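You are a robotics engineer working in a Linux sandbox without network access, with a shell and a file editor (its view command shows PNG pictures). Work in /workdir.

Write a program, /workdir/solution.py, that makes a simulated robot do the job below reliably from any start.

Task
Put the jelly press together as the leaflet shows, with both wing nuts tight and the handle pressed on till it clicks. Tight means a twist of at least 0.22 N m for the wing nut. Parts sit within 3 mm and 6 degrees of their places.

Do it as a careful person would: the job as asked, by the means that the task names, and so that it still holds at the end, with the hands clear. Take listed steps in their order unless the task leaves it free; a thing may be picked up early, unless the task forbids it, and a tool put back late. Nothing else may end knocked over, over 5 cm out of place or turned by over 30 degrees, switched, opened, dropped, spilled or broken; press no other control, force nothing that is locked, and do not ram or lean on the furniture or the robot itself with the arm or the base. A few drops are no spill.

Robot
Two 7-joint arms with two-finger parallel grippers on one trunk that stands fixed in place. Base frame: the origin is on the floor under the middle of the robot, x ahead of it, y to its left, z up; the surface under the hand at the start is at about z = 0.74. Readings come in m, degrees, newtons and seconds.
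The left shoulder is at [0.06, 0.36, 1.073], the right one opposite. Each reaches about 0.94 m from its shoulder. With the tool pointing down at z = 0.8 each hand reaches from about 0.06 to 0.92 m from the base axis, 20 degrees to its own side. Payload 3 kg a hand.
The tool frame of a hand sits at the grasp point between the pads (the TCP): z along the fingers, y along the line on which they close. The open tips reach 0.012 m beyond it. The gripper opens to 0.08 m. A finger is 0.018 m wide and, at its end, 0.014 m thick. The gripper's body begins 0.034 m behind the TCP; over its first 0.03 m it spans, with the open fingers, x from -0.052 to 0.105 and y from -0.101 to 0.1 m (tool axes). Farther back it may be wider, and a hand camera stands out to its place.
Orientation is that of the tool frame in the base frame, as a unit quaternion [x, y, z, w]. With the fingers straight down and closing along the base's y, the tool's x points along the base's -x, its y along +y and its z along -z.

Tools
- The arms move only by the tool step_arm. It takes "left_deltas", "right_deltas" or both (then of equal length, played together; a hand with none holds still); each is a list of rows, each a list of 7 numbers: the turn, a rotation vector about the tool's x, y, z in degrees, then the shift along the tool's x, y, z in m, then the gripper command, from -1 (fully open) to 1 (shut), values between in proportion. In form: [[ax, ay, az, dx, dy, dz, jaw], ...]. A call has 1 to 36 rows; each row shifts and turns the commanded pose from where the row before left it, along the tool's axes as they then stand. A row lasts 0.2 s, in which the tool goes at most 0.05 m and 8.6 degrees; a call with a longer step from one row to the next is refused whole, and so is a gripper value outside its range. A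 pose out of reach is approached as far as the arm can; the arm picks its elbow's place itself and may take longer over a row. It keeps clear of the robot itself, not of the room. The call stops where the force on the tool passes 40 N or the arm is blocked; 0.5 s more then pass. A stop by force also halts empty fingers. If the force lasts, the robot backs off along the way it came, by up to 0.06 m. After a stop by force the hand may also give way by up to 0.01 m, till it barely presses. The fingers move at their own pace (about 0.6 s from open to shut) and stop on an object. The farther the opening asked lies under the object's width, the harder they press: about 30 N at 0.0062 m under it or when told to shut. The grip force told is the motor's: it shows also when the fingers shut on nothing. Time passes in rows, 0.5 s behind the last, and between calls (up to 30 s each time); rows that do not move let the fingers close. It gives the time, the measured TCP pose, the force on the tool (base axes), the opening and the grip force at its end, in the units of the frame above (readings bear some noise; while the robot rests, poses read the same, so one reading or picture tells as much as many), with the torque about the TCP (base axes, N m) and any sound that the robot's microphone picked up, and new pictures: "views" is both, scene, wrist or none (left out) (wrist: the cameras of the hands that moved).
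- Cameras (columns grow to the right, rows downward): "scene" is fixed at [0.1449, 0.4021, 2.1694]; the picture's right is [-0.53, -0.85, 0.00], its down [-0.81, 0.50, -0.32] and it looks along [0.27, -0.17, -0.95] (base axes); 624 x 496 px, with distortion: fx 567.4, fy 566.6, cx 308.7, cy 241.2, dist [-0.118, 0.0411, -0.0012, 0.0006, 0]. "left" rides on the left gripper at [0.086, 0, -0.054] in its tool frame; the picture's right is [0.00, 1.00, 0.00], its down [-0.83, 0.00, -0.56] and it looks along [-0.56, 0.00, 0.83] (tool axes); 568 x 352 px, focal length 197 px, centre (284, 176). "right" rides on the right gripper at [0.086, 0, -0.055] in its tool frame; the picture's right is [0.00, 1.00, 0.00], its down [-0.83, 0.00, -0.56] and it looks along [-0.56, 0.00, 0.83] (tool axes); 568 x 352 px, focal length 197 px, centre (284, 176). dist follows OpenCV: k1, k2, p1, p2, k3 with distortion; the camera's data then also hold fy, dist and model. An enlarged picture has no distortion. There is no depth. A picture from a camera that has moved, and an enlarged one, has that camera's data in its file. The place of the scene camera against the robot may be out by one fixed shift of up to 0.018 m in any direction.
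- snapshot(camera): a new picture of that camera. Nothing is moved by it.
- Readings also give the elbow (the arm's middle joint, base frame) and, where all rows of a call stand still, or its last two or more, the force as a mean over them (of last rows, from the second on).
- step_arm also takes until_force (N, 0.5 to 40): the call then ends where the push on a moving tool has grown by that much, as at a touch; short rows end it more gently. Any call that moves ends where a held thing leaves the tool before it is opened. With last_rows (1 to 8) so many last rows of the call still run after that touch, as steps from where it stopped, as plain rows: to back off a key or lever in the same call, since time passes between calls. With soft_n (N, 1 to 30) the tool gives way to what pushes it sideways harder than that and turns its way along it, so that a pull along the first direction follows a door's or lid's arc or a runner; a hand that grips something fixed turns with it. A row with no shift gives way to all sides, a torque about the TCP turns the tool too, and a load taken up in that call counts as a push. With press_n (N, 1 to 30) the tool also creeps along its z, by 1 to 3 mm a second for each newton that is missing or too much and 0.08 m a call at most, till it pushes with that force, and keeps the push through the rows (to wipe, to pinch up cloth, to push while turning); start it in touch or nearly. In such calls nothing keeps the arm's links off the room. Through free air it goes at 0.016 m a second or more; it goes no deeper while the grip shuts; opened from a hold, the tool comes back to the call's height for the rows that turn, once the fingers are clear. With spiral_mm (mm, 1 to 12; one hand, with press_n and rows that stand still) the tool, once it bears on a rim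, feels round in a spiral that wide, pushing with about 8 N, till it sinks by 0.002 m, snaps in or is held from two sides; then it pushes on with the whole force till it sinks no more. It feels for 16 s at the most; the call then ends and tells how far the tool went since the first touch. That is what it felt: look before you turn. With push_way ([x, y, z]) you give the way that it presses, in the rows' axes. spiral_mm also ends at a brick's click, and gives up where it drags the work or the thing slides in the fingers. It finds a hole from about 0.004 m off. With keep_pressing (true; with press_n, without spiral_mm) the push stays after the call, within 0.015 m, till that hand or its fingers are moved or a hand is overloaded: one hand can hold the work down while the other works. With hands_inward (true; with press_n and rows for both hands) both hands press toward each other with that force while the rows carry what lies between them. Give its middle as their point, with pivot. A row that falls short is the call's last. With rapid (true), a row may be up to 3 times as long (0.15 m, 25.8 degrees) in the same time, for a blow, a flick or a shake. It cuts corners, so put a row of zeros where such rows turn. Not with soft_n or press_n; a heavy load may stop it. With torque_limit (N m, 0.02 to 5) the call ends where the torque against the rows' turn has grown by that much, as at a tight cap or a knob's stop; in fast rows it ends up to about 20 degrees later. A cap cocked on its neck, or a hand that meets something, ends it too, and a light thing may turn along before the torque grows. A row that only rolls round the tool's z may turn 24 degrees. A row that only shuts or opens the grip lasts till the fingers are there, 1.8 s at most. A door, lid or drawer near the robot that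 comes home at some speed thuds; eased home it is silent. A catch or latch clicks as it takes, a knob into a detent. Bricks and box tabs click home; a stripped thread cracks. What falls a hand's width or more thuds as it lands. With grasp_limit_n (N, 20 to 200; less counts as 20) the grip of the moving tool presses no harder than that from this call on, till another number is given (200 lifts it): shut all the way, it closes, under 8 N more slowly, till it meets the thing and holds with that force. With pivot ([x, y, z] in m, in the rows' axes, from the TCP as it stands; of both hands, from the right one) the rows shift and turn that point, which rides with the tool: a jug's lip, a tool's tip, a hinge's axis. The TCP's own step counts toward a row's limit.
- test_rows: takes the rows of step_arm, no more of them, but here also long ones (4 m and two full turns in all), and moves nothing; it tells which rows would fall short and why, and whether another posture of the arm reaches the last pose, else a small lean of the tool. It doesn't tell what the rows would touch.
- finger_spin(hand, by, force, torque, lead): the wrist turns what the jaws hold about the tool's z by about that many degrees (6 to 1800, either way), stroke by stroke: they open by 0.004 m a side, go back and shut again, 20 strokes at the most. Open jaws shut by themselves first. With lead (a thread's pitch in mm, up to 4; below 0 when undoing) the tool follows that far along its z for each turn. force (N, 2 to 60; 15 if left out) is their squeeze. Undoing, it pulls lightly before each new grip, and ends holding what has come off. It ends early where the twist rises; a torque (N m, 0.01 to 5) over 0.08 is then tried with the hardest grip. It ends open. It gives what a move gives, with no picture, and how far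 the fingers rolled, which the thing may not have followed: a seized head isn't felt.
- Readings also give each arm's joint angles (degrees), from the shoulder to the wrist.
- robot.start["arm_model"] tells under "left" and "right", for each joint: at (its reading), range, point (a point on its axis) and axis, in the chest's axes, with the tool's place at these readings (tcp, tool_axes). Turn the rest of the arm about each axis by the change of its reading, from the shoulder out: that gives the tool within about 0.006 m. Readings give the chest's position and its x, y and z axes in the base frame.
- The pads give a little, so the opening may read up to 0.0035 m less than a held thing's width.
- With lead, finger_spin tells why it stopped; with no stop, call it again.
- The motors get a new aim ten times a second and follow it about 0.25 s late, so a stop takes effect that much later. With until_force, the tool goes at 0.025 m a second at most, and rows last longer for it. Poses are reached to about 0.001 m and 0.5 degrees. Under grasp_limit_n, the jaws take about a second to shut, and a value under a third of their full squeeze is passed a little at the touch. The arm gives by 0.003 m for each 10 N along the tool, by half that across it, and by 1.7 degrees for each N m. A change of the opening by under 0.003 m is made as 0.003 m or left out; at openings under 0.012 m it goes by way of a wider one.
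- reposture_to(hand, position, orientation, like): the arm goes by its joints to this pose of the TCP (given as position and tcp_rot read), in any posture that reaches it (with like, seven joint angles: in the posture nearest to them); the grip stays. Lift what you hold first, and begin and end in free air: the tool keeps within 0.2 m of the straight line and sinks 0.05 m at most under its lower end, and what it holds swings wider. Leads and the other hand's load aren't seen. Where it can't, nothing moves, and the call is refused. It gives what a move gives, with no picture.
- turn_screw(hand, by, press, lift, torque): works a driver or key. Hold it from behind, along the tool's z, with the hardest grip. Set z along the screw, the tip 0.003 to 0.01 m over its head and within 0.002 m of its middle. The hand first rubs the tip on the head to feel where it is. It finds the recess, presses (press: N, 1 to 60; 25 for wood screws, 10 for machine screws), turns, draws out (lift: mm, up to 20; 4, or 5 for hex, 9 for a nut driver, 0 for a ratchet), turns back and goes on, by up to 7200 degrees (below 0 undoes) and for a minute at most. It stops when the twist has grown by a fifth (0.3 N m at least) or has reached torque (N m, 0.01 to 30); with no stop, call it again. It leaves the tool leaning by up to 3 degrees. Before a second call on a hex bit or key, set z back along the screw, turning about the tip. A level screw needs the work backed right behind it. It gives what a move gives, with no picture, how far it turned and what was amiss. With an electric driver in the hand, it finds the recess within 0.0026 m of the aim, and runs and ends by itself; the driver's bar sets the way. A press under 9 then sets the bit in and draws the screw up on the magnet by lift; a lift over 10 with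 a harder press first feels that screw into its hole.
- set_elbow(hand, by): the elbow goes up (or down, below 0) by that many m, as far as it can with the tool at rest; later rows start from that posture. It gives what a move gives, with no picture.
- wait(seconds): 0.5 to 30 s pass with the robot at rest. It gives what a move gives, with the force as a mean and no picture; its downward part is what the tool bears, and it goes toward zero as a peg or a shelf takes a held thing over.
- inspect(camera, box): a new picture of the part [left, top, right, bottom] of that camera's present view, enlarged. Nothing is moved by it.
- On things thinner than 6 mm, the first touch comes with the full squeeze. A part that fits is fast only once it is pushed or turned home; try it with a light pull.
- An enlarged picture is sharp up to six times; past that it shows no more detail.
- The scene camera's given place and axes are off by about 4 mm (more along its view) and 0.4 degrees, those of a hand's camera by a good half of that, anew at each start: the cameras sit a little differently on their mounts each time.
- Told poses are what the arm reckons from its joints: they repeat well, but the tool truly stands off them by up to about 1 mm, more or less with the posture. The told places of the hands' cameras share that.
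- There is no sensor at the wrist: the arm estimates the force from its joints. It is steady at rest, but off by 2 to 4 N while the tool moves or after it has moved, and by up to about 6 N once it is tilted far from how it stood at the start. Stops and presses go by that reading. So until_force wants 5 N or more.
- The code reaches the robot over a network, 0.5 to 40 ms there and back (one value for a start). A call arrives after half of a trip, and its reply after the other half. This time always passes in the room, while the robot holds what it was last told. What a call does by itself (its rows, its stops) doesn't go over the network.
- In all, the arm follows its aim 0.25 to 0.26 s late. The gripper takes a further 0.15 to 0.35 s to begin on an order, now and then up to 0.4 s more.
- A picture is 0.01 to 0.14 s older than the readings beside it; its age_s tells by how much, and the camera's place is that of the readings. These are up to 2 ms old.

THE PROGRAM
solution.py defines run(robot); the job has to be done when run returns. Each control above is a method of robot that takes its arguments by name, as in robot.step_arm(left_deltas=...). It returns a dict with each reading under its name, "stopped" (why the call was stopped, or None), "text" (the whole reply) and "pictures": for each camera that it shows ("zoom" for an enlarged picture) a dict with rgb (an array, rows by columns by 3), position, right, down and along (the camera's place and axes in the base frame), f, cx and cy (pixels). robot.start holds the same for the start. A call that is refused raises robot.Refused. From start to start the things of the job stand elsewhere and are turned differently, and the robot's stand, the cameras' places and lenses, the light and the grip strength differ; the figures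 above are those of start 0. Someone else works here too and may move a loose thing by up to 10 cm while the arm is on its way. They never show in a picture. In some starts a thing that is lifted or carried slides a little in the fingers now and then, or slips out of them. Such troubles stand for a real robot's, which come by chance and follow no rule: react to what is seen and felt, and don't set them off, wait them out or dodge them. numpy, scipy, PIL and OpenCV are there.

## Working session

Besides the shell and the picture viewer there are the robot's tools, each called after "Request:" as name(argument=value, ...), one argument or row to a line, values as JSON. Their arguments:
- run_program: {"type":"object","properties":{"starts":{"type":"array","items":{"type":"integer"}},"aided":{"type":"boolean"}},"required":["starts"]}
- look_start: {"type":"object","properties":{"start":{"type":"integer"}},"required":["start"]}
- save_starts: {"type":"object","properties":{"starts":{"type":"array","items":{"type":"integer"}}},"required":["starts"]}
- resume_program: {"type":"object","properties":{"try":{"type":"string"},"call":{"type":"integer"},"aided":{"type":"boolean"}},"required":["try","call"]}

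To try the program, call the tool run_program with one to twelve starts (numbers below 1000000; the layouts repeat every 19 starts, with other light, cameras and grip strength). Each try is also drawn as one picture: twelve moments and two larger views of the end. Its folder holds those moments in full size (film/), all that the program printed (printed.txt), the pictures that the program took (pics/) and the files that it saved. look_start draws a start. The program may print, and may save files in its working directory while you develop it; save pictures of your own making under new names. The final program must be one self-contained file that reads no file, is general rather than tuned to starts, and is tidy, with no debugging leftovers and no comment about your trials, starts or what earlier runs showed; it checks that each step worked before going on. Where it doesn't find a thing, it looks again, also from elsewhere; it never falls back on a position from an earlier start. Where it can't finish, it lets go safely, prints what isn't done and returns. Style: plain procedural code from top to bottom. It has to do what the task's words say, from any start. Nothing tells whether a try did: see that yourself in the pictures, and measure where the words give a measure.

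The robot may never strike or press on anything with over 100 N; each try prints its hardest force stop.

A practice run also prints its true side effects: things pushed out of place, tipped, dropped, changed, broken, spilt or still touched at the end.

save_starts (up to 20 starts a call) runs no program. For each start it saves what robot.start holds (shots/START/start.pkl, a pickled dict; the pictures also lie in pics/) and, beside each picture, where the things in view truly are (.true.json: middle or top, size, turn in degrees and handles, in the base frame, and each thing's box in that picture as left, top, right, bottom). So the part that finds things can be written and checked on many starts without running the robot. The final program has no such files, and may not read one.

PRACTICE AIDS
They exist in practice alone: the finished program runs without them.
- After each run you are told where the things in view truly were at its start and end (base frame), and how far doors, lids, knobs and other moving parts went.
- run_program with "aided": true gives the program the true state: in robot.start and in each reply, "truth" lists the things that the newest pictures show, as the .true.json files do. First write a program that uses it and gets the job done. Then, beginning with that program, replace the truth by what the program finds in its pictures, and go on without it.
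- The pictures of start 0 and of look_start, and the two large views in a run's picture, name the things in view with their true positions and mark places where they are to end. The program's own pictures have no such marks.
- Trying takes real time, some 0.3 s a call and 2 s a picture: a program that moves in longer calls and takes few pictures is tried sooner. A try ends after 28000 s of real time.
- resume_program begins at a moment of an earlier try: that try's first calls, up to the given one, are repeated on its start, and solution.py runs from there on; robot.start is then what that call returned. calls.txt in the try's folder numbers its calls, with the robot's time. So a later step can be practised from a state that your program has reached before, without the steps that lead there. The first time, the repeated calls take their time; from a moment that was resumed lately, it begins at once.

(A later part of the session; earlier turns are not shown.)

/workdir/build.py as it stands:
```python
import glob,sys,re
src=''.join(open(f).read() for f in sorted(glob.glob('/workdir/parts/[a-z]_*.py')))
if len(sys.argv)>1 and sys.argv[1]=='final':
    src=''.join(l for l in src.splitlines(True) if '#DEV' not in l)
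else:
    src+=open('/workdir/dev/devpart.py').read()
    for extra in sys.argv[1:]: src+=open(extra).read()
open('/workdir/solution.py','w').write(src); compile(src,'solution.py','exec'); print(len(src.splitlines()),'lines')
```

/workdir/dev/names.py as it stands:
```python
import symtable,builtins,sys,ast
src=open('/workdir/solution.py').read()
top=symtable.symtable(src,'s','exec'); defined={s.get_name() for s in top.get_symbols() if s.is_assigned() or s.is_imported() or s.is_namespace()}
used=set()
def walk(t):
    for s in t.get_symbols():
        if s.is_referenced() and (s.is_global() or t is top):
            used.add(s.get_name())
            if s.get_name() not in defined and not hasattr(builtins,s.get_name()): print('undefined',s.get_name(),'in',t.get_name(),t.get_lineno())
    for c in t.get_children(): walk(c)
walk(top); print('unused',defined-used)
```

```bash
cd /workdir && python build.py final && python dev/names.py; wc -l solution.py; awk 'length>135' solution.py | wc -l; grep -n -i -E "DEV|truth|debug|start [0-9]|open\(|np\.save|imwrite" solution.py | head -20; diff tmp/solution_046_final.py solution.py
```

```text
1920 lines
unused {'run'}
1920 solution.py
0
1305c1305
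<     slack = {"handle": 0.008, "ram": 0.005}.get(kind and kind.name, 0.003)
---
>     slack = {"ram": 0.005, "nut": 0.011, "handle": 0.008}.get(kind and kind.name, 0.003)
1631c1631
<     screwed = place.host and thing.kind.name == "nut"
---
>     job.carry, screwed = carry, place.host and thing.kind.name == "nut"
1688c1688
<     if support < 0.5:
---
>     if support < (0.5 if thing.found else SHARP):
1690a1691
>     thing.found = True
1698c1699
<     twist = 0 if len(thing.kind.twins) > 8 else apart(nearest_twin(thing.kind, seen, np.eye(4)), np.eye(4))[1]
---
>     twist = 0 if thing.kind.name in ("cup", "ram", "nut") else apart(nearest_twin(thing.kind, seen, np.eye(4)), np.eye(4))[1]
1796c1797
<     job = SimpleNamespace(robot=robot, now=dict(robot.start), things=make_things(), outline=None, sounds=[],
---
>     job = SimpleNamespace(robot=robot, now=dict(robot.start), things=make_things(), outline=None, sounds=[], carry=None,
1817c1818
<     """Backs the hands off and looks over the table again."""
---
>     """Backs the hands off and looks over the table again. A part lost over its seat may have dropped into it."""
1821c1822,1828
<     survey(job, named(job, "base", name))
---
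>     carry, job.carry = job.carry, None
>     lost = carry and carry.place.host and not carry.thing.found
>     if lost and np.linalg.norm((tool_pose(job, carry.arm) - tool_goal(carry))[:2, 3]) < 0.03:
>         set_jaws(job, carry.arm, carry.grasp.opening)
>         check_seat(job, carry)
>     else:
>         survey(job, named(job, "base", name))
```

```bash
cd /workdir && cp solution.py tmp/solution_048_final.py && cp -r parts tmp/parts_048 && sed -n 1,60p solution.py && sed -n 1675,1920p solution.py
```

```text
"""Puts the jelly press together: cup, pan, staves, hoop, ram, beam, wing nuts, handle."""
import copy
import itertools
import math
from types import SimpleNamespace

import cv2
import numpy as np
from scipy.spatial import ConvexHull
from scipy.spatial.transform import Rotation

MM = 0.001
TABLE = 0.74


# ---------------------------------------------------------------- poses (4 x 4 matrices)

def shift(x=0.0, y=0.0, z=0.0):
    pose = np.eye(4)
    pose[:3, 3] = x, y, z
    return pose


def turn(x=0.0, y=0.0, z=0.0):
    """A turn by a rotation vector in degrees."""
    pose = np.eye(4)
    pose[:3, :3] = cv2.Rodrigues(np.radians([x, y, z]))[0]
    return pose


def frame(position, axes):
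    """The pose at a position whose axes are nearest to the columns given."""
    left, _, right = np.linalg.svd(axes)
    pose = shift(*position)
    pose[:3, :3] = left @ right
    return pose


def inverse(pose):
    result = np.eye(4)
    result[:3, :3] = pose[:3, :3].T
    result[:3, 3] = -pose[:3, :3].T @ pose[:3, 3]
    return result


def apply(pose, points):
    return np.asarray(points) @ pose[:3, :3].T + pose[:3, 3]


def carried(poses, points):
    """Where some points of a frame are at many poses of it."""
    return points @ poses[:, :3, :3].transpose(0, 2, 1) + poses[:, None, :3, 3]


def to_pose(twist):
    """The pose of six numbers: shift in m, rotation vector in degrees."""
    return shift(*twist[:3]) @ turn(*twist[3:])


def to_twist(pose):
    """Looks at a thing in its seat. Gives its pose in the seat's frame."""
    thing.pose, guess = guess, inverse(place.host.pose) @ guess
    view = look(job, arm, corners_of([thing]), 0.03)
    sight_place(job, place, view, 0.002)
    guess, cover, spread = place.host.pose @ guess, cover_of(job, [thing]), [0.002, 0.002, 0.003, 3, 3, 5]
    thing.pose, support = fit([view], thing.shape, guess, cover, spread, 0.0008)
    others = [guess]
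    if thing.kind.name == "nut" and support < SHARP:
        others += [pose_of(place) @ shift(z=z) @ turn(z=yaw) for z in (0, 0.005) for yaw in range(0, 180, 20)]
    for pose in others:
        other = fit([view], thing.shape, pose, cover, spread, 0.003)
        if other[1] > support + 0.06:
            thing.pose, support = other
    if support < (0.5 if thing.found else SHARP):
        thing.host, thing.found, thing.fell = None, False, thing.pose
        raise Setback(f"the {thing.kind.name} doesn't show in its seat")
    thing.found = True
    return inverse(pose_of(place)) @ thing.pose


def check_seat(job, carry):
    """Notes a thing as fitted if it shows in its seat. If not, it stays loose where it is."""
    thing, place = carry.thing, carry.place
    seen = sight_seat(job, carry.arm, thing, place, pose_of(place) @ carry.twin)
    twist = 0 if thing.kind.name in ("cup", "ram", "nut") else apart(nearest_twin(thing.kind, seen, np.eye(4)), np.eye(4))[1]
    if np.linalg.norm(seen[:2, 3]) > 0.0025 or seen[2, 3] > place.slack or tilt(seen) > 5 or twist > 8:
        raise Setback(f"the {thing.kind.name} doesn't sit right")
    settle(job, thing, place)


# ---------------------------------------------------------------- making fast

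def straight_over(job, arm, place, height):
    """The pose of a tool that points down from some height over a place, turned as it now is."""
    return shift(*apply(pose_of(place), [0, 0, height])) @ turn(z=heading(tool_pose(job, arm)[:, 0]) + 180) @ DOWN


def hover(job, place, width):
    """Brings an open hand over a place, unless one is there. Gives that arm."""
    point = apply(pose_of(place), [0, 0, 0.075])
    arm = min(job.arms, key=lambda arm: np.linalg.norm(tool_pose(job, arm)[:3, 3] - point))
    if np.linalg.norm(tool_pose(job, arm)[:3, 3] - point) > 0.06:
        arm = min(job.arms, key=lambda arm: np.linalg.norm(arm.shoulder - point))
        travel(job, arm, shift(*point) @ turn(z=heading(point - arm.shoulder)) @ DOWN)
    set_jaws(job, arm, width)
    return arm


def wind_back(job, arm, wings):
    """Rolls the hand back till its fingers stand on both sides of a nut's wings. Gives the stroke that it then has."""
    across = heading((inverse(tool_pose(job, arm)) @ wings)[:, 0]) + wrist_angle(job, arm)
    first = (across + 155) % 180 - 155
    roll(job, arm, first - wrist_angle(job, arm))
    return min(130 - first, 225)


def turn_down(job, arm, stroke, near):
    """Turns a nut by a stroke of the fork, in small bits if it is near the beam. Tells whether it came to a halt."""
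    while stroke > 5:
        before = tool_pose(job, arm)
        stop = roll(job, arm, min(stroke, 45 if near else stroke), 5 if near else 8.5, torque_limit=TWIST if near else 0.7)
        if stop or grip_force(job, arm) > PRIED / 2:
            pried = 0
            for _ in range(9):
                roll(job, arm, 2.5)
                pried = pried + 1 if grip_force(job, arm) > PRIED else 0
                if pried >= (3 if abs(upright_torque(job, arm)) > 0.6 else 5):
                    return True
        stroke -= max(5, (heading((inverse(before) @ tool_pose(job, arm))[:, 0]) + 10) % 360 - 10)
    return False


def tighten(job, nut, place):
    """Runs a nut down with the fingers as a fork against its wings, half a turn at a time, till it is tight."""
    arm = hover(job, place, WING_TIPS)
    if not arm.pivot.any():
        find_pivot(job, arm, place)
    height = sight_seat(job, arm, nut, place, nut.pose)[2, 3]
    stroke = wind_back(job, arm, nut.pose)
    go_to(job, arm, straight_over(job, arm, place, 0.053))
    go_to(job, arm, straight_over(job, arm, place, 0.023), 0.005, until_force=TOUCH)
    margin = 0.16  # a twist that reads near the mark is tried again
    while True:
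        set_jaws(job, arm, FORK, 20)
        halted = turn_down(job, arm, stroke, height < 0.0018)
        height -= PITCH * max(0, stroke - 45) / 360
        wings, loaded = tool_pose(job, arm) @ turn(z=-45) @ DOWN, upright_torque(job, arm)
        set_jaws(job, arm, WING_TIPS)
        tight = halted and loaded - upright_torque(job, arm) > TIGHT + margin
        if tight or height < -0.002:
            break
        if halted:
            height, margin = min(height, 0.001), margin / 2
        stroke = wind_back(job, arm, wings)
    rise(job, arm, 0.04)
    height = sight_seat(job, arm, nut, place, frame(pose_of(place)[:3, 3], wings[:3, :3]))[2, 3]
    settle(job, nut, place)
    if not tight or height > 0.0015:
        raise Setback("the nut isn't tight")


def press_home(job, handle, place):
    """Presses the handle down with the shut fingers till it clicks."""
    arm = hover(job, place, 0.05)
    sight_seat(job, arm, handle, place, handle.pose)
    go_to(job, arm, straight_over(job, arm, place, 0.06))
    set_jaws(job, arm, 0)
    for force in (24, 30, 36):
        slide_to(job, arm, straight_over(job, arm, place, 0.01), 0.002, until_force=force)
        go_to(job, arm, straight_over(job, arm, place, 0.05), 0.01)
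        clicked = any("snap" in sound or "click" in sound for sound in job.sounds)
        if clicked:
            break
    rise(job, arm, 0.03)
    set_jaws(job, arm, 0.05)
    if sight_seat(job, arm, handle, place, handle.pose)[2, 3] > 0.002 or not clicked:
        raise Setback("the handle hasn't clicked home")


# ---------------------------------------------------------------- the job

def begin(robot):
    job = SimpleNamespace(robot=robot, now=dict(robot.start), things=make_things(), outline=None, sounds=[], carry=None,
                          mishaps=(Setback, robot.Refused, ValueError, cv2.error),
                          goal=(None, None), failures=[], arms=[make_arm(robot.start, side) for side in ("left", "right")])
    for arm in job.arms:
        arm.lens = make_view(robot.start["pictures"][arm.side], np.eye(4), np.eye(4), 0.08)
        arm.lens.camera = inverse(tool_pose(job, arm)) @ arm.lens.camera
        arm.lens.eye = arm.lens.camera[:3, 3]
    return job


def leaflet_steps(job):
    """The parts and their places, in the leaflet's order."""
    base, = named(job, "base")
    steps = [("cup", shift(0, -0.118, 0.010), ("base",)), ("pan", shift(z=0.064), ("base",))]
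    steps += [("stave", turn(z=angle) @ shift(0.047, 0, 0.080), ("pan",)) for angle in (0, 180, 45, 135, 225, 315, 90, 270)]
    steps += [("hoop", shift(z=0.144), ("stave",)), ("ram", shift(z=0.080), ("stave", "hoop")), ("beam", shift(z=0.198), ("base",))]
    steps += [("nut", shift(x, 0, 0.214), ("base", "beam")) for x in (-0.095, 0.095)] + [("handle", shift(z=0.249), ("beam",))]
    return [(name, make_place(base, seat, guides, named(job, name)[0].kind)) for name, seat, guides in steps]


def recover(job, name):
    """Backs the hands off and looks over the table again. A part lost over its seat may have dropped into it."""
    for arm in job.arms:
        if tool_pose(job, arm)[2, 3] < 1.05:
            slide_to(job, arm, shift(z=0.04) @ tool_pose(job, arm), 0.01)
    carry, job.carry = job.carry, None
    lost = carry and carry.place.host and not carry.thing.found
    if lost and np.linalg.norm((tool_pose(job, carry.arm) - tool_goal(carry))[:2, 3]) < 0.03:
        set_jaws(job, carry.arm, carry.grasp.opening)
        check_seat(job, carry)
    else:
        survey(job, named(job, "base", name))


def fitted(job, name, place):
    """The part that sits in a place, if there is one. A nut or the handle that is found there isn't pulled at again."""
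    for thing in named(job, name):
        if name in FASTENERS and thing.found and is_loose(job, thing):
            seen = inverse(pose_of(place)) @ thing.pose
            if np.linalg.norm(seen[:2, 3]) < 0.005 and abs(seen[2, 3]) < 0.01 and tilt(seen) < 8:
                settle(job, thing, place)
        if thing.host is place.host and np.allclose(thing.seat[:2, 3], place.seat[:2, 3], atol=0.005):
            return thing
    return None


def next_carry(job, name, place):
    held = next((arm.load for arm in job.arms if arm.load), None)
    loose = [held] if held else [thing for thing in named(job, name) if thing.found and thing.host is not place.host][:3]
    if not loose or not place.host.found:
        job.failures += [job.goal] * 2  # a whole survey has failed
        raise Setback(f"the {name if place.host.found else 'base'} isn't in sight")
    carry = min([plan(job, thing, place) for thing in loose], key=lambda carry: carry.cost)
    if held and (carry.cost == np.inf or held.kind.name != name):
        carry = way_down(job, held)
    elif not held and carry.cost > 4 * CARRY_COST:
        carry = make_room(job, loose[0], place, carry)
    if carry.cost == np.inf:
        raise Setback(f"no hand can bring the {name} to its place")
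    return carry


def do_step(job, name, place):
    """Brings a part to its place, by as many carries as it takes, and makes it fast. Tells whether that worked."""
    lost = False
    job.sounds, job.failures = [], []
    for _ in range(24):
        try:
            if lost:
                recover(job, name)
            lost = False
            if not fitted(job, name, place):
                carry = next_carry(job, name, place)
                if (carry.arm.load or take(job, carry)) and put(job, carry) and carry.place.host and not carry.thing.host:
                    check_seat(job, carry)
            part = fitted(job, name, place)
            if part:
                if name == "nut":
                    tighten(job, part, place)
                if name == "handle":
                    press_home(job, part, place)
                return True
        except job.mishaps as setback:
            print(f"Looking again: {setback}.")
            lost = True
            job.failures.append(job.goal)  # other ways get their turn
            for arm in job.arms:
                if arm.load:
                    arm.grasp.final = False
            if len(job.failures) >= 12:
                break
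    return False


def clear_away(job):
    """Puts down what a hand still holds, and parks both hands."""
    for arm in sorted(job.arms, key=lambda arm: -tool_pose(job, arm)[2, 3]):
        try:
            if arm.load:
                carry = way_down(job, arm.load)
                if carry.cost < np.inf:
                    put(job, carry)
            travel_alone(job, arm, arm.park, True)
        except job.mishaps as setback:
            print(f"While clearing away: {setback}.")


def assemble(job):
    steps = leaflet_steps(job)
    while steps and do_step(job, *steps[0]):
        steps.pop(0)
    clear_away(job)
    print("Not done: " + ", ".join(name for name, _ in steps) if steps else "The press is put together.")


def run(robot):
    job = begin(robot)
    try:
        for arm in job.arms:
            rise(job, arm, 1.17 - tool_pose(job, arm)[2, 3])
        survey(job, job.things)
    except job.mishaps as setback:
        print(f"The first look was cut short: {setback}.")
    assemble(job)
```

Request:
run_program(
  starts=[402,403,404,405,406,407,409,411,413,414,415,417],
)

```text
start 402: the program ran to its end; ended at 1155 s after 607 calls; force stops 0; side effects: none; picture: runs/048_start402/film.png
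truly, at the start (base frame, m): press base middle [0.614, 0.0, 0.852], turned -92.0 degrees; juice cup middle [0.51, 0.267, 0.763], turned -128.0 degrees; juice pan middle [0.671, 0.234, 0.752], turned -90.0 degrees; oak stave middle [0.426, -0.218, 0.794], turned -1.0 degrees; oak stave middle [0.425, -0.28, 0.794], turned -1.0 degrees; oak stave middle [0.424, -0.342, 0.794], turned -1.0 degrees; oak stave middle [0.423, -0.404, 0.794], turned -1.0 degrees; oak stave middle [0.486, -0.219, 0.794], turned -1.0 degrees; oak stave middle [0.485, -0.281, 0.794], turned -1.0 degrees; oak stave middle [0.484, -0.343, 0.794], turned -1.0 degrees; oak stave middle [0.483, -0.405, 0.794], turned -1.0 degrees; basket hoop middle [0.64, -0.206, 0.748], turned -93.0 degrees; press ram middle [0.657, 0.432, 0.788], turned 97.0 degrees; cross beam middle [0.633, -0.488, 0.781], turned 9.0 degrees; wing nut middle [0.606, 0.504, 0.749], turned -1.0 degrees; wing nut middle [0.795, -0.061, 0.749], turned -95.0 degrees
truly, at the end (base frame, m): press base middle [0.614, 0.0, 0.852], turned -92.0 degrees; juice cup middle [0.532, 0.004, 0.774], turned -164.0 degrees; juice pan middle [0.636, 0.0, 0.816], turned -92.0 degrees; oak stave middle [0.616, 0.036, 0.857], turned 133.0 degrees; oak stave middle [0.695, -0.002, 0.857], turned -2.0 degrees; oak stave middle [0.649, -0.044, 0.857], turned 88.0 degrees; oak stave middle [0.603, 0.001, 0.856], turned 178.0 degrees; oak stave middle [0.613, -0.034, 0.857], turned 43.0 degrees; oak stave middle [0.684, 0.031, 0.857], turned -139.0 degrees; oak stave middle [0.681, -0.034, 0.857], turned -46.0 degrees; oak stave middle [0.653, 0.044, 0.858], turned -92.0 degrees; basket hoop middle [0.66, -0.001, 0.877], turned -50.0 degrees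; press ram middle [0.657, 0.432, 0.788], turned 97.0 degrees; cross beam middle [0.633, -0.488, 0.781], turned 9.0 degrees; wing nut middle [0.606, 0.504, 0.749], turned -1.0 degrees; wing nut middle [0.795, -0.061, 0.749], turned -95.0 degrees
Looking again: the stave slipped out of the fingers.
Looking again: the stave slipped out of the fingers.
Looking again: the hoop slipped out of the fingers.
Looking again: the hoop doesn't show in its seat.
Looking again: the hoop isn't in sight.
Looking again: the hoop isn't in sight.
Looking again: the hoop isn't in sight.
Looking again: the hoop isn't in sight.
Not done: hoop, ram, beam, nut, nut, handle

start 403: the program ran to its end; ended at 1258 s after 677 calls; force stops 0; side effects: none; picture: runs/048_start403/film.png
truly, at the start (base frame, m): press base middle [0.565, 0.08, 0.852], turned -88.0 degrees; juice cup middle [0.522, 0.301, 0.763], turned -55.0 degrees; juice pan middle [0.7, 0.348, 0.752], turned 156.0 degrees; oak stave middle [0.439, -0.137, 0.794], turned 6.0 degrees; oak stave middle [0.445, -0.198, 0.794], turned 6.0 degrees; oak stave middle [0.451, -0.26, 0.794], turned 6.0 degrees; oak stave middle [0.457, -0.322, 0.794], turned 6.0 degrees; oak stave middle [0.499, -0.131, 0.794], turned 6.0 degrees; oak stave middle [0.505, -0.193, 0.794], turned 6.0 degrees; oak stave middle [0.511, -0.254, 0.794], turned 6.0 degrees; oak stave middle [0.516, -0.316, 0.794], turned 6.0 degrees; basket hoop middle [0.634, -0.131, 0.748], turned -95.0 degrees; press ram middle [0.508, 0.579, 0.788], turned -77.0 degrees; cross beam middle [0.858, -0.291, 0.757], turned 117.0 degrees; wing nut middle [0.507, 0.494, 0.749], turned -146.0 degrees; wing nut middle [0.628, -0.43, 0.749],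 turned 125.0 degrees
truly, at the end (base frame, m): press base middle [0.565, 0.08, 0.852], turned -88.0 degrees; juice cup middle [0.484, 0.077, 0.774], turned 173.0 degrees; juice pan middle [0.588, 0.08, 0.816], turned -88.0 degrees; oak stave middle [0.567, 0.113, 0.856], turned 138.0 degrees; oak stave middle [0.636, 0.049, 0.856], turned 138.0 degrees; oak stave middle [0.599, 0.128, 0.856], turned 92.0 degrees; oak stave middle [0.554, 0.079, 0.856], turned 2.0 degrees; oak stave middle [0.569, 0.046, 0.856], turned 48.0 degrees; oak stave middle [0.633, 0.115, 0.856], turned 47.0 degrees; oak stave middle [0.648, 0.083, 0.856], turned 3.0 degrees; oak stave middle [0.603, 0.034, 0.856], turned 92.0 degrees; basket hoop middle [0.601, 0.08, 0.892], turned -42.0 degrees; press ram middle [0.601, 0.08, 0.868], turned -149.0 degrees; cross beam middle [0.601, 0.082, 0.961], turned 92.0 degrees; wing nut middle [0.598, 0.176, 0.965], turned -99.0 degrees; wing nut middle [0.605, -0.014, 0.965], turned -1.0 degrees
The press is put together.

start 404: the program ran to its end; ended at 1237 s after 660 calls; force stops 0; side effects: none; picture: runs/048_start404/film.png
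truly, at the start (base frame, m): press base middle [0.562, 0.144, 0.852], turned -84.0 degrees; juice cup middle [0.761, 0.242, 0.763], turned 160.0 degrees; juice pan middle [0.685, 0.434, 0.752], turned -88.0 degrees; oak stave middle [0.469, -0.051, 0.794], turned 0.0 degrees; oak stave middle [0.47, -0.113, 0.794], turned 0.0 degrees; oak stave middle [0.47, -0.175, 0.794], turned 0.0 degrees; oak stave middle [0.47, -0.237, 0.794], turned 0.0 degrees; oak stave middle [0.529, -0.051, 0.794], turned 0.0 degrees; oak stave middle [0.53, -0.113, 0.794], turned 0.0 degrees; oak stave middle [0.53, -0.175, 0.794], turned 0.0 degrees; oak stave middle [0.53, -0.237, 0.794], turned 0.0 degrees; basket hoop middle [0.64, -0.108, 0.748], turned 173.0 degrees; press ram middle [0.432, 0.354, 0.788], turned -91.0 degrees; cross beam middle [0.518, -0.35, 0.781], turned -177.0 degrees; wing nut middle [0.836, 0.558, 0.749], turned 24.0 degrees; wing nut middle [0.772, -0.024, 0.749], turned 143.0 degrees
truly, at the end (base frame, m): press base middle [0.562, 0.144, 0.852], turned -84.0 degrees; juice cup middle [0.481, 0.135, 0.774], turned 139.0 degrees; juice pan middle [0.586, 0.147, 0.816], turned -84.0 degrees; oak stave middle [0.562, 0.178, 0.856], turned 141.0 degrees; oak stave middle [0.629, 0.185, 0.856], turned 51.0 degrees; oak stave middle [0.594, 0.195, 0.856], turned -84.0 degrees; oak stave middle [0.552, 0.143, 0.856], turned 6.0 degrees; oak stave middle [0.57, 0.112, 0.856], turned 51.0 degrees; oak stave middle [0.646, 0.153, 0.856], turned 6.0 degrees; oak stave middle [0.636, 0.119, 0.856], turned -39.0 degrees; oak stave middle [0.604, 0.102, 0.856], turned 97.0 degrees; basket hoop middle [0.598, 0.148, 0.892], turned 141.0 degrees; press ram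 middle [0.598, 0.149, 0.868], turned -132.0 degrees; cross beam middle [0.598, 0.147, 0.961], turned 96.0 degrees; wing nut middle [0.609, 0.054, 0.965], turned -102.0 degrees; wing nut middle [0.588, 0.242, 0.965], turned 118.0 degrees
The press is put together.

start 405: the program ran to its end; ended at 1420 s after 795 calls; force stops 0; side effects: none; picture: runs/048_start405/film.png
truly, at the start (base frame, m): press base middle [0.571, 0.089, 0.852], turned -95.0 degrees; juice pan middle [0.58, 0.343, 0.752], turned -107.0 degrees; oak stave middle [0.385, -0.12, 0.794], turned 1.0 degrees; oak stave middle [0.386, -0.182, 0.794], turned 1.0 degrees; oak stave middle [0.386, -0.244, 0.794], turned 1.0 degrees; oak stave middle [0.387, -0.306, 0.794], turned 1.0 degrees; oak stave middle [0.445, -0.119, 0.794], turned 1.0 degrees; oak stave middle [0.446, -0.181, 0.794], turned 1.0 degrees; oak stave middle [0.446, -0.243, 0.794], turned 1.0 degrees; oak stave middle [0.447, -0.305, 0.794], turned 1.0 degrees; basket hoop middle [0.562, -0.12, 0.748], turned -81.0 degrees; press ram middle [0.555, 0.526, 0.788], turned -163.0 degrees; cross beam middle [0.845, -0.169, 0.786], turned -3.0 degrees; wing nut middle [0.726, 0.413, 0.749], turned 10.0 degrees; wing nut middle [0.6, -0.274, 0.749], turned -51.0 degrees; press handle middle [0.741, 0.028, 0.754], turned -94.0 degrees
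truly, at the end (base frame, m): press base middle [0.571, 0.088, 0.852], turned -95.0 degrees; juice cup middle [0.49, 0.095, 0.774], turned 161.0 degrees; juice pan middle [0.593, 0.086, 0.816], turned -94.0 degrees; oak stave middle [0.576, 0.121, 0.856], turned 131.0 degrees; oak stave middle [0.638, 0.049, 0.856], turned 131.0 degrees; oak stave middle [0.61, 0.132, 0.856], turned -94.0 degrees; oak stave middle [0.56, 0.088, 0.856], turned -5.0 degrees; oak stave middle [0.571, 0.054, 0.856], turned 41.0 degrees; oak stave middle [0.643, 0.116, 0.856], turned 41.0 degrees; oak stave middle [0.654, 0.081, 0.856], turned -3.0 degrees; oak stave middle [0.603, 0.038, 0.856], turned 86.0 degrees; basket hoop middle [0.607, 0.085, 0.892], turned -139.0 degrees; press ram middle [0.606, 0.086, 0.868], turned 146.0 degrees; cross beam middle [0.608, 0.085, 0.961], turned 85.0 degrees; wing nut middle [0.615, 0.18, 0.965], turned -75.0 degrees; wing nut middle [0.6, -0.009, 0.965], turned 81.0 degrees
Looking again: the right hand didn't get through.
Looking again: the cup slipped out of the fingers.
Looking again: the stave slipped out of the fingers.
Looking again: the handle slipped out of the fingers.
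The press is put together.

start 406: the program ran to its end; ended at 1830 s after 1007 calls; force stops 0; side effects: none; picture: runs/048_start406/film.png
truly, at the start (base frame, m): press base middle [0.53, 0.136, 0.852], turned 86.0 degrees; juice cup middle [0.455, 0.327, 0.763], turned 155.0 degrees; juice pan middle [0.662, 0.428, 0.752], turned -67.0 degrees; oak stave middle [0.443, -0.057, 0.794], turned 0.0 degrees; oak stave middle [0.443, -0.119, 0.794], turned 0.0 degrees; oak stave middle [0.443, -0.181, 0.794], turned 0.0 degrees; oak stave middle [0.443, -0.243, 0.794], turned 0.0 degrees; oak stave middle [0.503, -0.057, 0.794], turned 0.0 degrees; oak stave middle [0.503, -0.119, 0.794], turned 0.0 degrees; oak stave middle [0.503, -0.181, 0.794], turned 0.0 degrees; oak stave middle [0.503, -0.243, 0.794], turned 0.0 degrees; basket hoop middle [0.62, -0.074, 0.748], turned -79.0 degrees; press ram middle [0.697, 0.601, 0.788], turned 89.0 degrees; cross beam middle [0.655, -0.186, 0.781], turned -1.0 degrees; wing nut middle [0.422, 0.466, 0.749], turned -113.0 degrees; wing nut middle [0.687, -0.342, 0.749], turned 178.0 degrees
truly, at the end (base frame, m): press base middle [0.53, 0.136, 0.852], turned 86.0 degrees; juice cup middle [0.611, 0.131, 0.774], turned 27.0 degrees; juice pan middle [0.508, 0.137, 0.816], turned 86.0 degrees; oak stave middle [0.525, 0.102, 0.856], turned -49.0 degrees; oak stave middle [0.463, 0.173, 0.856], turned 131.0 degrees; oak stave middle [0.497, 0.185, 0.856], turned -94.0 degrees; oak stave middle [0.541, 0.135, 0.856], turned -3.0 degrees; oak stave middle [0.447, 0.141, 0.856], turned -4.0 degrees; oak stave middle [0.459, 0.107, 0.856], turned 41.0 degrees; oak stave middle [0.529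, 0.169, 0.856], turned 42.0 degrees; oak stave middle [0.491, 0.091, 0.856], turned 86.0 degrees; basket hoop middle [0.494, 0.138, 0.892], turned -139.0 degrees; press ram middle [0.495, 0.138, 0.868], turned 24.0 degrees; cross beam middle [0.494, 0.138, 0.961], turned -94.0 degrees; wing nut middle [0.487, 0.044, 0.965], turned -88.0 degrees; wing nut middle [0.5, 0.233, 0.965], turned -96.0 degrees
Looking again: the fingers don't get down to the cup.
Looking again: the stave slipped out of the fingers.
Looking again: the nut slipped out of the fingers.
Looking again: the left hand didn't get through.
Looking again: the nut slipped out of the fingers.
Looking again: the nut slipped out of the fingers.
Looking again: the handle slipped out of the fingers.
Looking again: the handle slipped out of the fingers.
The press is put together.

start 407: the program ran to its end; ended at 1159 s after 749 calls; force stops 0; side effects: none; picture: runs/048_start407/film.png
truly, at the start (base frame, m): press base middle [0.566, 0.077, 0.852], turned 104.0 degrees; juice cup middle [0.731, 0.298, 0.763], turned 170.0 degrees; juice pan middle [0.567, 0.337, 0.752], turned 176.0 degrees; oak stave middle [0.456, -0.193, 0.794], turned -1.0 degrees; oak stave middle [0.455, -0.255, 0.794], turned -1.0 degrees; oak stave middle [0.454, -0.317, 0.794], turned -1.0 degrees; oak stave middle [0.453, -0.379, 0.794], turned -1.0 degrees; oak stave middle [0.516, -0.194, 0.794], turned -1.0 degrees; oak stave middle [0.515, -0.256, 0.794], turned -1.0 degrees; oak stave middle [0.514, -0.318, 0.794], turned -1.0 degrees; oak stave middle [0.513, -0.38, 0.794], turned -1.0 degrees; basket hoop middle [0.676, -0.142, 0.748], turned -94.0 degrees; press ram middle [0.489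, 0.515, 0.788], turned -15.0 degrees; cross beam middle [0.805, -0.434, 0.757], turned -161.0 degrees; wing nut middle [0.614, 0.54, 0.749], turned 7.0 degrees; wing nut middle [0.794, -0.074, 0.749], turned -69.0 degrees
truly, at the end (base frame, m): press base middle [0.566, 0.077, 0.852], turned 104.0 degrees; juice cup middle [0.645, 0.097, 0.774], turned 172.0 degrees; juice pan middle [0.545, 0.072, 0.816], turned 104.0 degrees; oak stave middle [0.492, 0.093, 0.856], turned 148.0 degrees; oak stave middle [0.543, 0.023, 0.856], turned 104.0 degrees; oak stave middle [0.486, 0.058, 0.856], turned 14.0 degrees; oak stave middle [0.578, 0.08, 0.856], turned -166.0 degrees; oak stave middle [0.507, 0.029, 0.856], turned 59.0 degrees; oak stave middle [0.521, 0.114, 0.856], turned -76.0 degrees; oak stave middle [0.556, 0.109, 0.856], turned -122.0 degrees; oak stave middle [0.572, 0.044, 0.856], turned 148.0 degrees; basket hoop middle [0.532, 0.069, 0.892], turned 14.0 degrees; press ram middle [0.532, 0.069, 0.868], turned -60.0 degrees; cross beam middle [0.805, -0.434, 0.757], turned -161.0 degrees; wing nut middle [0.614, 0.54, 0.749], turned 7.0 degrees; wing nut middle [0.794, -0.074, 0.749], turned -69.0 degrees
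Not done: beam, nut, nut, handle

start 409: the program ran to its end; ended at 1201 s after 673 calls; force stops 0; side effects: none; picture: runs/048_start409/film.png
truly, at the start (base frame, m): press base middle [0.541, 0.05, 0.852], turned -80.0 degrees; juice cup middle [0.377, 0.344, 0.763], turned 8.0 degrees; juice pan middle [0.55, 0.326, 0.752], turned -173.0 degrees; oak stave middle [0.37, -0.142, 0.794], turned -1.0 degrees; oak stave middle [0.369, -0.204, 0.794], turned -1.0 degrees; oak stave middle [0.368, -0.266, 0.794], turned -1.0 degrees; oak stave middle [0.368, -0.328, 0.794], turned -1.0 degrees; oak stave middle [0.43, -0.143, 0.794], turned -1.0 degrees; oak stave middle [0.429, -0.205, 0.794], turned -1.0 degrees; oak stave middle [0.428, -0.267, 0.794], turned -1.0 degrees; oak stave middle [0.428, -0.329, 0.794], turned -1.0 degrees; basket hoop middle [0.537, -0.189, 0.748], turned -114.0 degrees; press ram middle [0.627, 0.515, 0.788], turned 42.0 degrees; cross beam middle [0.53, -0.501, 0.757], turned -161.0 degrees; wing nut middle [0.378, 0.26, 0.749], turned -99.0 degrees; wing nut middle [0.527, -0.301, 0.749], turned -56.0 degrees
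truly, at the end (base frame, m): press base middle [0.542, 0.049, 0.852], turned -79.0 degrees; juice cup middle [0.461, 0.034, 0.774], turned -17.0 degrees; juice pan middle [0.564, 0.054, 0.816], turned -79.0 degrees; oak stave middle [0.539, 0.083, 0.856], turned 146.0 degrees; oak stave middle [0.617, 0.03, 0.856], turned 146.0 degrees; oak stave middle [0.624, 0.065, 0.856], turned 10.0 degrees; oak stave middle [0.532, 0.048, 0.856], turned 10.0 degrees; oak stave middle [0.551, 0.017, 0.856], turned 56.0 degrees; oak stave middle [0.604, 0.095, 0.856], turned 56.0 degrees; oak stave middle [0.569, 0.103, 0.856], turned -79.0 degrees; oak stave middle [0.586, 0.01, 0.856], turned 101.0 degrees; basket hoop middle [0.578, 0.056, 0.892], turned -79.0 degrees; press ram middle [0.578, 0.055, 0.868], turned -5.0 degrees; cross beam middle [0.577, 0.057, 0.961], turned -79.0 degrees; wing nut middle [0.559, 0.15, 0.965], turned -82.0 degrees; wing nut middle [0.595, -0.037, 0.965], turned -15.0 degrees
Looking again: the cup isn't between the fingers.
The press is put together.

start 411: the program ran to its end; ended at 1390 s after 726 calls; force stops 0; side effects: none; picture: runs/048_start411/film.png
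truly, at the start (base frame, m): press base middle [0.593, 0.152, 0.852], turned -175.0 degrees; juice cup middle [0.398, 0.105, 0.763], turned -114.0 degrees; juice pan middle [0.548, 0.408, 0.752], turned 84.0 degrees; oak stave middle [0.325, -0.065, 0.794], turned 6.0 degrees; oak stave middle [0.331, -0.127, 0.794], turned 6.0 degrees; oak stave middle [0.338, -0.188, 0.794], turned 6.0 degrees; oak stave middle [0.345, -0.25, 0.794], turned 6.0 degrees; oak stave middle [0.384, -0.059, 0.794], turned 6.0 degrees; oak stave middle [0.391, -0.12, 0.794], turned 6.0 degrees; oak stave middle [0.398, -0.182, 0.794], turned 6.0 degrees; oak stave middle [0.405, -0.244, 0.794], turned 6.0 degrees; basket hoop middle [0.528, -0.143, 0.748], turned -108.0 degrees; press ram middle [0.627, 0.598, 0.788], turned 56.0 degrees; cross beam middle [0.658, -0.361, 0.782], turned 145.0 degrees; wing nut middle [0.385, 0.251, 0.749], turned 169.0 degrees; wing nut middle [0.318, 0.157, 0.749], turned -55.0 degrees
truly, at the end (base frame, m): press base middle [0.593, 0.151, 0.852], turned -175.0 degrees; juice cup middle [0.585, 0.233, 0.774], turned 80.0 degrees; juice pan middle [0.595, 0.129, 0.816], turned -175.0 degrees; oak stave middle [0.6, 0.069, 0.856], turned -86.0 degrees; oak stave middle [0.566, 0.079, 0.856], turned 50.0 degrees; oak stave middle [0.549, 0.111, 0.856], turned 5.0 degrees; oak stave middle [0.592, 0.162, 0.856], turned 95.0 degrees; oak stave middle [0.56, 0.146, 0.856], turned 140.0 degrees; oak stave middle [0.632, 0.086, 0.856], turned 140.0 degrees; oak stave middle [0.626, 0.152, 0.856], turned 50.0 degrees; oak stave middle [0.643, 0.12, 0.856], turned -174.0 degrees; basket hoop middle [0.596, 0.115, 0.892], turned -85.0 degrees; press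 ram middle [0.596, 0.116, 0.868], turned 0.0 degrees; cross beam middle [0.597, 0.115, 0.961], turned -175.0 degrees; wing nut middle [0.501, 0.106, 0.965], turned 76.0 degrees; wing nut middle [0.691, 0.124, 0.965], turned -79.0 degrees
Looking again: the stave slipped out of the fingers.
Looking again: the beam slipped out of the fingers.
Looking again: the beam slipped out of the fingers.
Looking again: the left hand didn't get through.
Looking again: the nut slipped out of the fingers.
The press is put together.

start 413: the program ran to its end; ended at 1329 s after 711 calls; force stops 0; side effects: none; picture: runs/048_start413/film.png
truly, at the start (base frame, m): press base middle [0.477, 0.081, 0.852], turned 176.0 degrees; juice cup middle [0.309, 0.283, 0.763], turned 79.0 degrees; juice pan middle [0.483, 0.52, 0.752], turned -40.0 degrees; oak stave middle [0.336, -0.092, 0.794], turned -7.0 degrees; oak stave middle [0.328, -0.153, 0.794], turned -7.0 degrees; oak stave middle [0.321, -0.215, 0.794], turned -7.0 degrees; oak stave middle [0.313, -0.276, 0.794], turned -7.0 degrees; oak stave middle [0.395, -0.099, 0.794], turned -7.0 degrees; oak stave middle [0.388, -0.16, 0.794], turned -7.0 degrees; oak stave middle [0.38, -0.222, 0.794], turned -7.0 degrees; oak stave middle [0.373, -0.283, 0.794], turned -7.0 degrees; basket hoop middle [0.525, -0.133, 0.748], turned 18.0 degrees; press ram middle [0.689, 0.519, 0.788], turned 99.0 degrees; cross beam middle [0.565, -0.393, 0.757], turned 42.0 degrees; wing nut middle [0.593, 0.324, 0.749], turned -89.0 degrees; wing nut middle [0.683, -0.177, 0.749], turned -133.0 degrees
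truly, at the end (base frame, m): press base middle [0.477, 0.081, 0.852], turned 176.0 degrees; juice cup middle [0.484, 0.163, 0.774], turned 115.0 degrees; juice pan middle [0.476, 0.059, 0.816], turned 176.0 degrees; oak stave middle [0.51, 0.076, 0.856], turned 41.0 degrees; oak stave middle [0.439, 0.015, 0.856], turned 40.0 degrees; oak stave middle [0.428, 0.049, 0.856], turned -4.0 degrees; oak stave middle [0.478, 0.093, 0.856], turned 86.0 degrees; oak stave middle [0.444, 0.082, 0.856], turned -49.0 degrees; oak stave middle [0.505, 0.01, 0.856], turned 131.0 degrees; oak stave middle [0.521, 0.042, 0.856], turned 176.0 degrees; oak stave middle [0.471, -0.001, 0.856], turned 86.0 degrees; basket hoop middle [0.474, 0.046, 0.892], turned 131.0 degrees; press ram middle [0.475, 0.047, 0.868], turned 48.0 degrees; cross beam middle [0.475, 0.045, 0.961], turned 175.0 degrees; wing nut middle [0.38, 0.052, 0.965], turned -90.0 degrees; wing nut middle [0.569, 0.037, 0.965], turned -94.0 degrees
Looking again: the pan slipped out of the fingers.
The press is put together.

start 414: the program ran to its end; ended at 1124 s after 593 calls; force stops 0; side effects: none; picture: runs/048_start414/film.png
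truly, at the start (base frame, m): press base middle [0.557, -0.006, 0.852], turned 5.0 degrees; juice cup middle [0.523, 0.394, 0.763], turned -166.0 degrees; juice pan middle [0.677, 0.255, 0.752], turned 175.0 degrees; oak stave middle [0.425, -0.22, 0.794], turned 13.0 degrees; oak stave middle [0.439, -0.28, 0.794], turned 13.0 degrees; oak stave middle [0.453, -0.341, 0.794], turned 13.0 degrees; oak stave middle [0.467, -0.401, 0.794], turned 13.0 degrees; oak stave middle [0.484, -0.206, 0.794], turned 13.0 degrees; oak stave middle [0.498, -0.267, 0.794], turned 13.0 degrees; oak stave middle [0.511, -0.327, 0.794], turned 13.0 degrees; oak stave middle [0.525, -0.388, 0.794], turned 13.0 degrees; basket hoop middle [0.623, -0.215, 0.748], turned -90.0 degrees; press ram middle [0.649, 0.464, 0.788], turned 60.0 degrees; cross beam middle [0.567, -0.493, 0.781], turned -180.0 degrees; wing nut middle [0.547, 0.233, 0.749], turned -123.0 degrees; wing nut middle [0.695, -0.356, 0.749], turned -173.0 degrees
truly, at the end (base frame, m): press base middle [0.557, -0.006, 0.852], turned 5.0 degrees; juice cup middle [0.565, -0.087, 0.774], turned 136.0 degrees; juice pan middle [0.555, 0.018, 0.816], turned 5.0 degrees; oak stave middle [0.524, -0.004, 0.856], turned -129.0 degrees; oak stave middle [0.584, 0.068, 0.856], turned 50.0 degrees; oak stave middle [0.558, -0.015, 0.856], turned 96.0 degrees; oak stave middle [0.55, 0.078, 0.856], turned 95.0 degrees; oak stave middle [0.59, 0.002, 0.856], turned 140.0 degrees; oak stave middle [0.518, 0.062, 0.856], turned 141.0 degrees; oak stave middle [0.507, 0.027, 0.856], turned 5.0 degrees; oak stave middle [0.601, 0.036, 0.856], turned -174.0 degrees; basket hoop middle [0.554, 0.032, 0.892], turned -130.0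 degrees; press ram middle [0.554, 0.031, 0.868], turned 3.0 degrees; cross beam middle [0.554, 0.031, 0.961], turned 5.0 degrees; wing nut middle [0.459, 0.022, 0.965], turned 101.0 degrees; wing nut middle [0.649, 0.039, 0.965], turned -105.0 degrees
The press is put together.

start 415: the program ran to its end; ended at 1457 s after 775 calls; force stops 0; side effects: none; picture: runs/048_start415/film.png
truly, at the start (base frame, m): press base middle [0.508, 0.035, 0.852], turned -69.0 degrees; juice cup middle [0.513, 0.35, 0.763], turned 99.0 degrees; juice pan middle [0.659, 0.289, 0.752], turned -90.0 degrees; oak stave middle [0.398, -0.185, 0.794], turned -5.0 degrees; oak stave middle [0.393, -0.247, 0.794], turned -5.0 degrees; oak stave middle [0.387, -0.309, 0.794], turned -5.0 degrees; oak stave middle [0.382, -0.371, 0.794], turned -5.0 degrees; oak stave middle [0.458, -0.191, 0.794], turned -5.0 degrees; oak stave middle [0.453, -0.253, 0.794], turned -5.0 degrees; oak stave middle [0.447, -0.314, 0.794], turned -5.0 degrees; oak stave middle [0.441, -0.376, 0.794], turned -5.0 degrees; basket hoop middle [0.596, -0.253, 0.748], turned -87.0 degrees; press ram middle [0.407, 0.265, 0.788], turned 175.0 degrees; cross beam middle [0.631, -0.464, 0.793], turned -27.0 degrees; wing nut middle [0.82, 0.452, 0.749], turned -99.0 degrees; wing nut middle [0.708, -0.097, 0.749], turned -19.0 degrees
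truly, at the end (base frame, m): press base middle [0.509, 0.036, 0.852], turned -69.0 degrees; juice cup middle [0.433, 0.007, 0.774], turned -31.0 degrees; juice pan middle [0.53, 0.044, 0.816], turned -69.0 degrees; oak stave middle [0.5, 0.068, 0.856], turned -24.0 degrees; oak stave middle [0.586, 0.029, 0.856], turned -24.0 degrees; oak stave middle [0.587, 0.065, 0.856], turned 21.0 degrees; oak stave middle [0.499, 0.032, 0.856], turned 21.0 degrees; oak stave middle [0.524, 0.005, 0.856], turned 66.0 degrees; oak stave middle [0.562, 0.092, 0.856], turned 66.0 degrees; oak stave middle [0.526, 0.092, 0.856], turned -69.0 degrees; oak stave middle [0.56, 0.005, 0.856], turned 110.0 degrees; basket hoop middle [0.543, 0.048, 0.892], turned -24.0 degrees; press ram middle [0.543, 0.048, 0.868], turned 172.0 degrees; cross beam middle [0.544, 0.048, 0.961], turned -69.0 degrees; wing nut middle [0.51, 0.137, 0.965], turned -82.0 degrees; wing nut middle [0.577, -0.04, 0.965], turned -3.0 degrees
Looking again: the right hand didn't get through.
Looking again: the nut slipped out of the fingers.
Looking again: no hand can bring the nut to its place.
Looking again: the handle slipped out of the fingers.
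The press is put together.

start 417: the program ran to its end; ended at 1095 s after 612 calls; force stops 0; side effects: none; picture: runs/048_start417/film.png
truly, at the start (base frame, m): press base middle [0.63, 0.001, 0.852], turned 177.0 degrees; juice cup middle [0.8, 0.164, 0.763], turned -4.0 degrees; juice pan middle [0.543, 0.274, 0.752], turned 109.0 degrees; oak stave middle [0.511, -0.186, 0.794], turned -1.0 degrees; oak stave middle [0.511, -0.248, 0.794], turned -1.0 degrees; oak stave middle [0.51, -0.31, 0.794], turned -1.0 degrees; oak stave middle [0.51, -0.372, 0.794], turned -1.0 degrees; oak stave middle [0.571, -0.187, 0.794], turned -1.0 degrees; oak stave middle [0.571, -0.249, 0.794], turned -1.0 degrees; oak stave middle [0.57, -0.311, 0.794], turned -1.0 degrees; oak stave middle [0.57, -0.373, 0.794], turned -1.0 degrees; basket hoop middle [0.731, -0.241, 0.748], turned -112.0 degrees; press ram middle [0.648, 0.48, 0.788], turned 95.0 degrees; cross beam middle [0.664, -0.529, 0.781], turned 160.0 degrees; wing nut middle [0.762, 0.263, 0.749], turned -133.0 degrees; wing nut middle [0.701, -0.39, 0.749], turned 5.0 degrees
truly, at the end (base frame, m): press base middle [0.63, 0.001, 0.852], turned 177.0 degrees; juice cup middle [0.635, 0.083, 0.774], turned -54.0 degrees; juice pan middle [0.628, -0.021, 0.816], turned 177.0 degrees; oak stave middle [0.596, 0.0, 0.856], turned -47.0 degrees; oak stave middle [0.675, -0.036, 0.856], turned 177.0 degrees; oak stave middle [0.63, 0.013, 0.856], turned -93.0 degrees; oak stave middle [0.626, -0.081, 0.856], turned 88.0 degrees; oak stave middle [0.66, -0.069, 0.856], turned -47.0 degrees; oak stave middle [0.581, -0.032, 0.856], turned -2.0 degrees; oak stave middle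 [0.593, -0.066, 0.856], turned 42.0 degrees; oak stave middle [0.663, -0.003, 0.856], turned 43.0 degrees; basket hoop middle [0.628, -0.034, 0.892], turned -93.0 degrees; press ram middle [0.627, -0.035, 0.868], turned 49.0 degrees; cross beam middle [0.628, -0.036, 0.961], turned 177.0 degrees; wing nut middle [0.722, -0.041, 0.965], turned -151.0 degrees; wing nut middle [0.533, -0.03, 0.965], turned 51.0 degrees
The press is put together.
```

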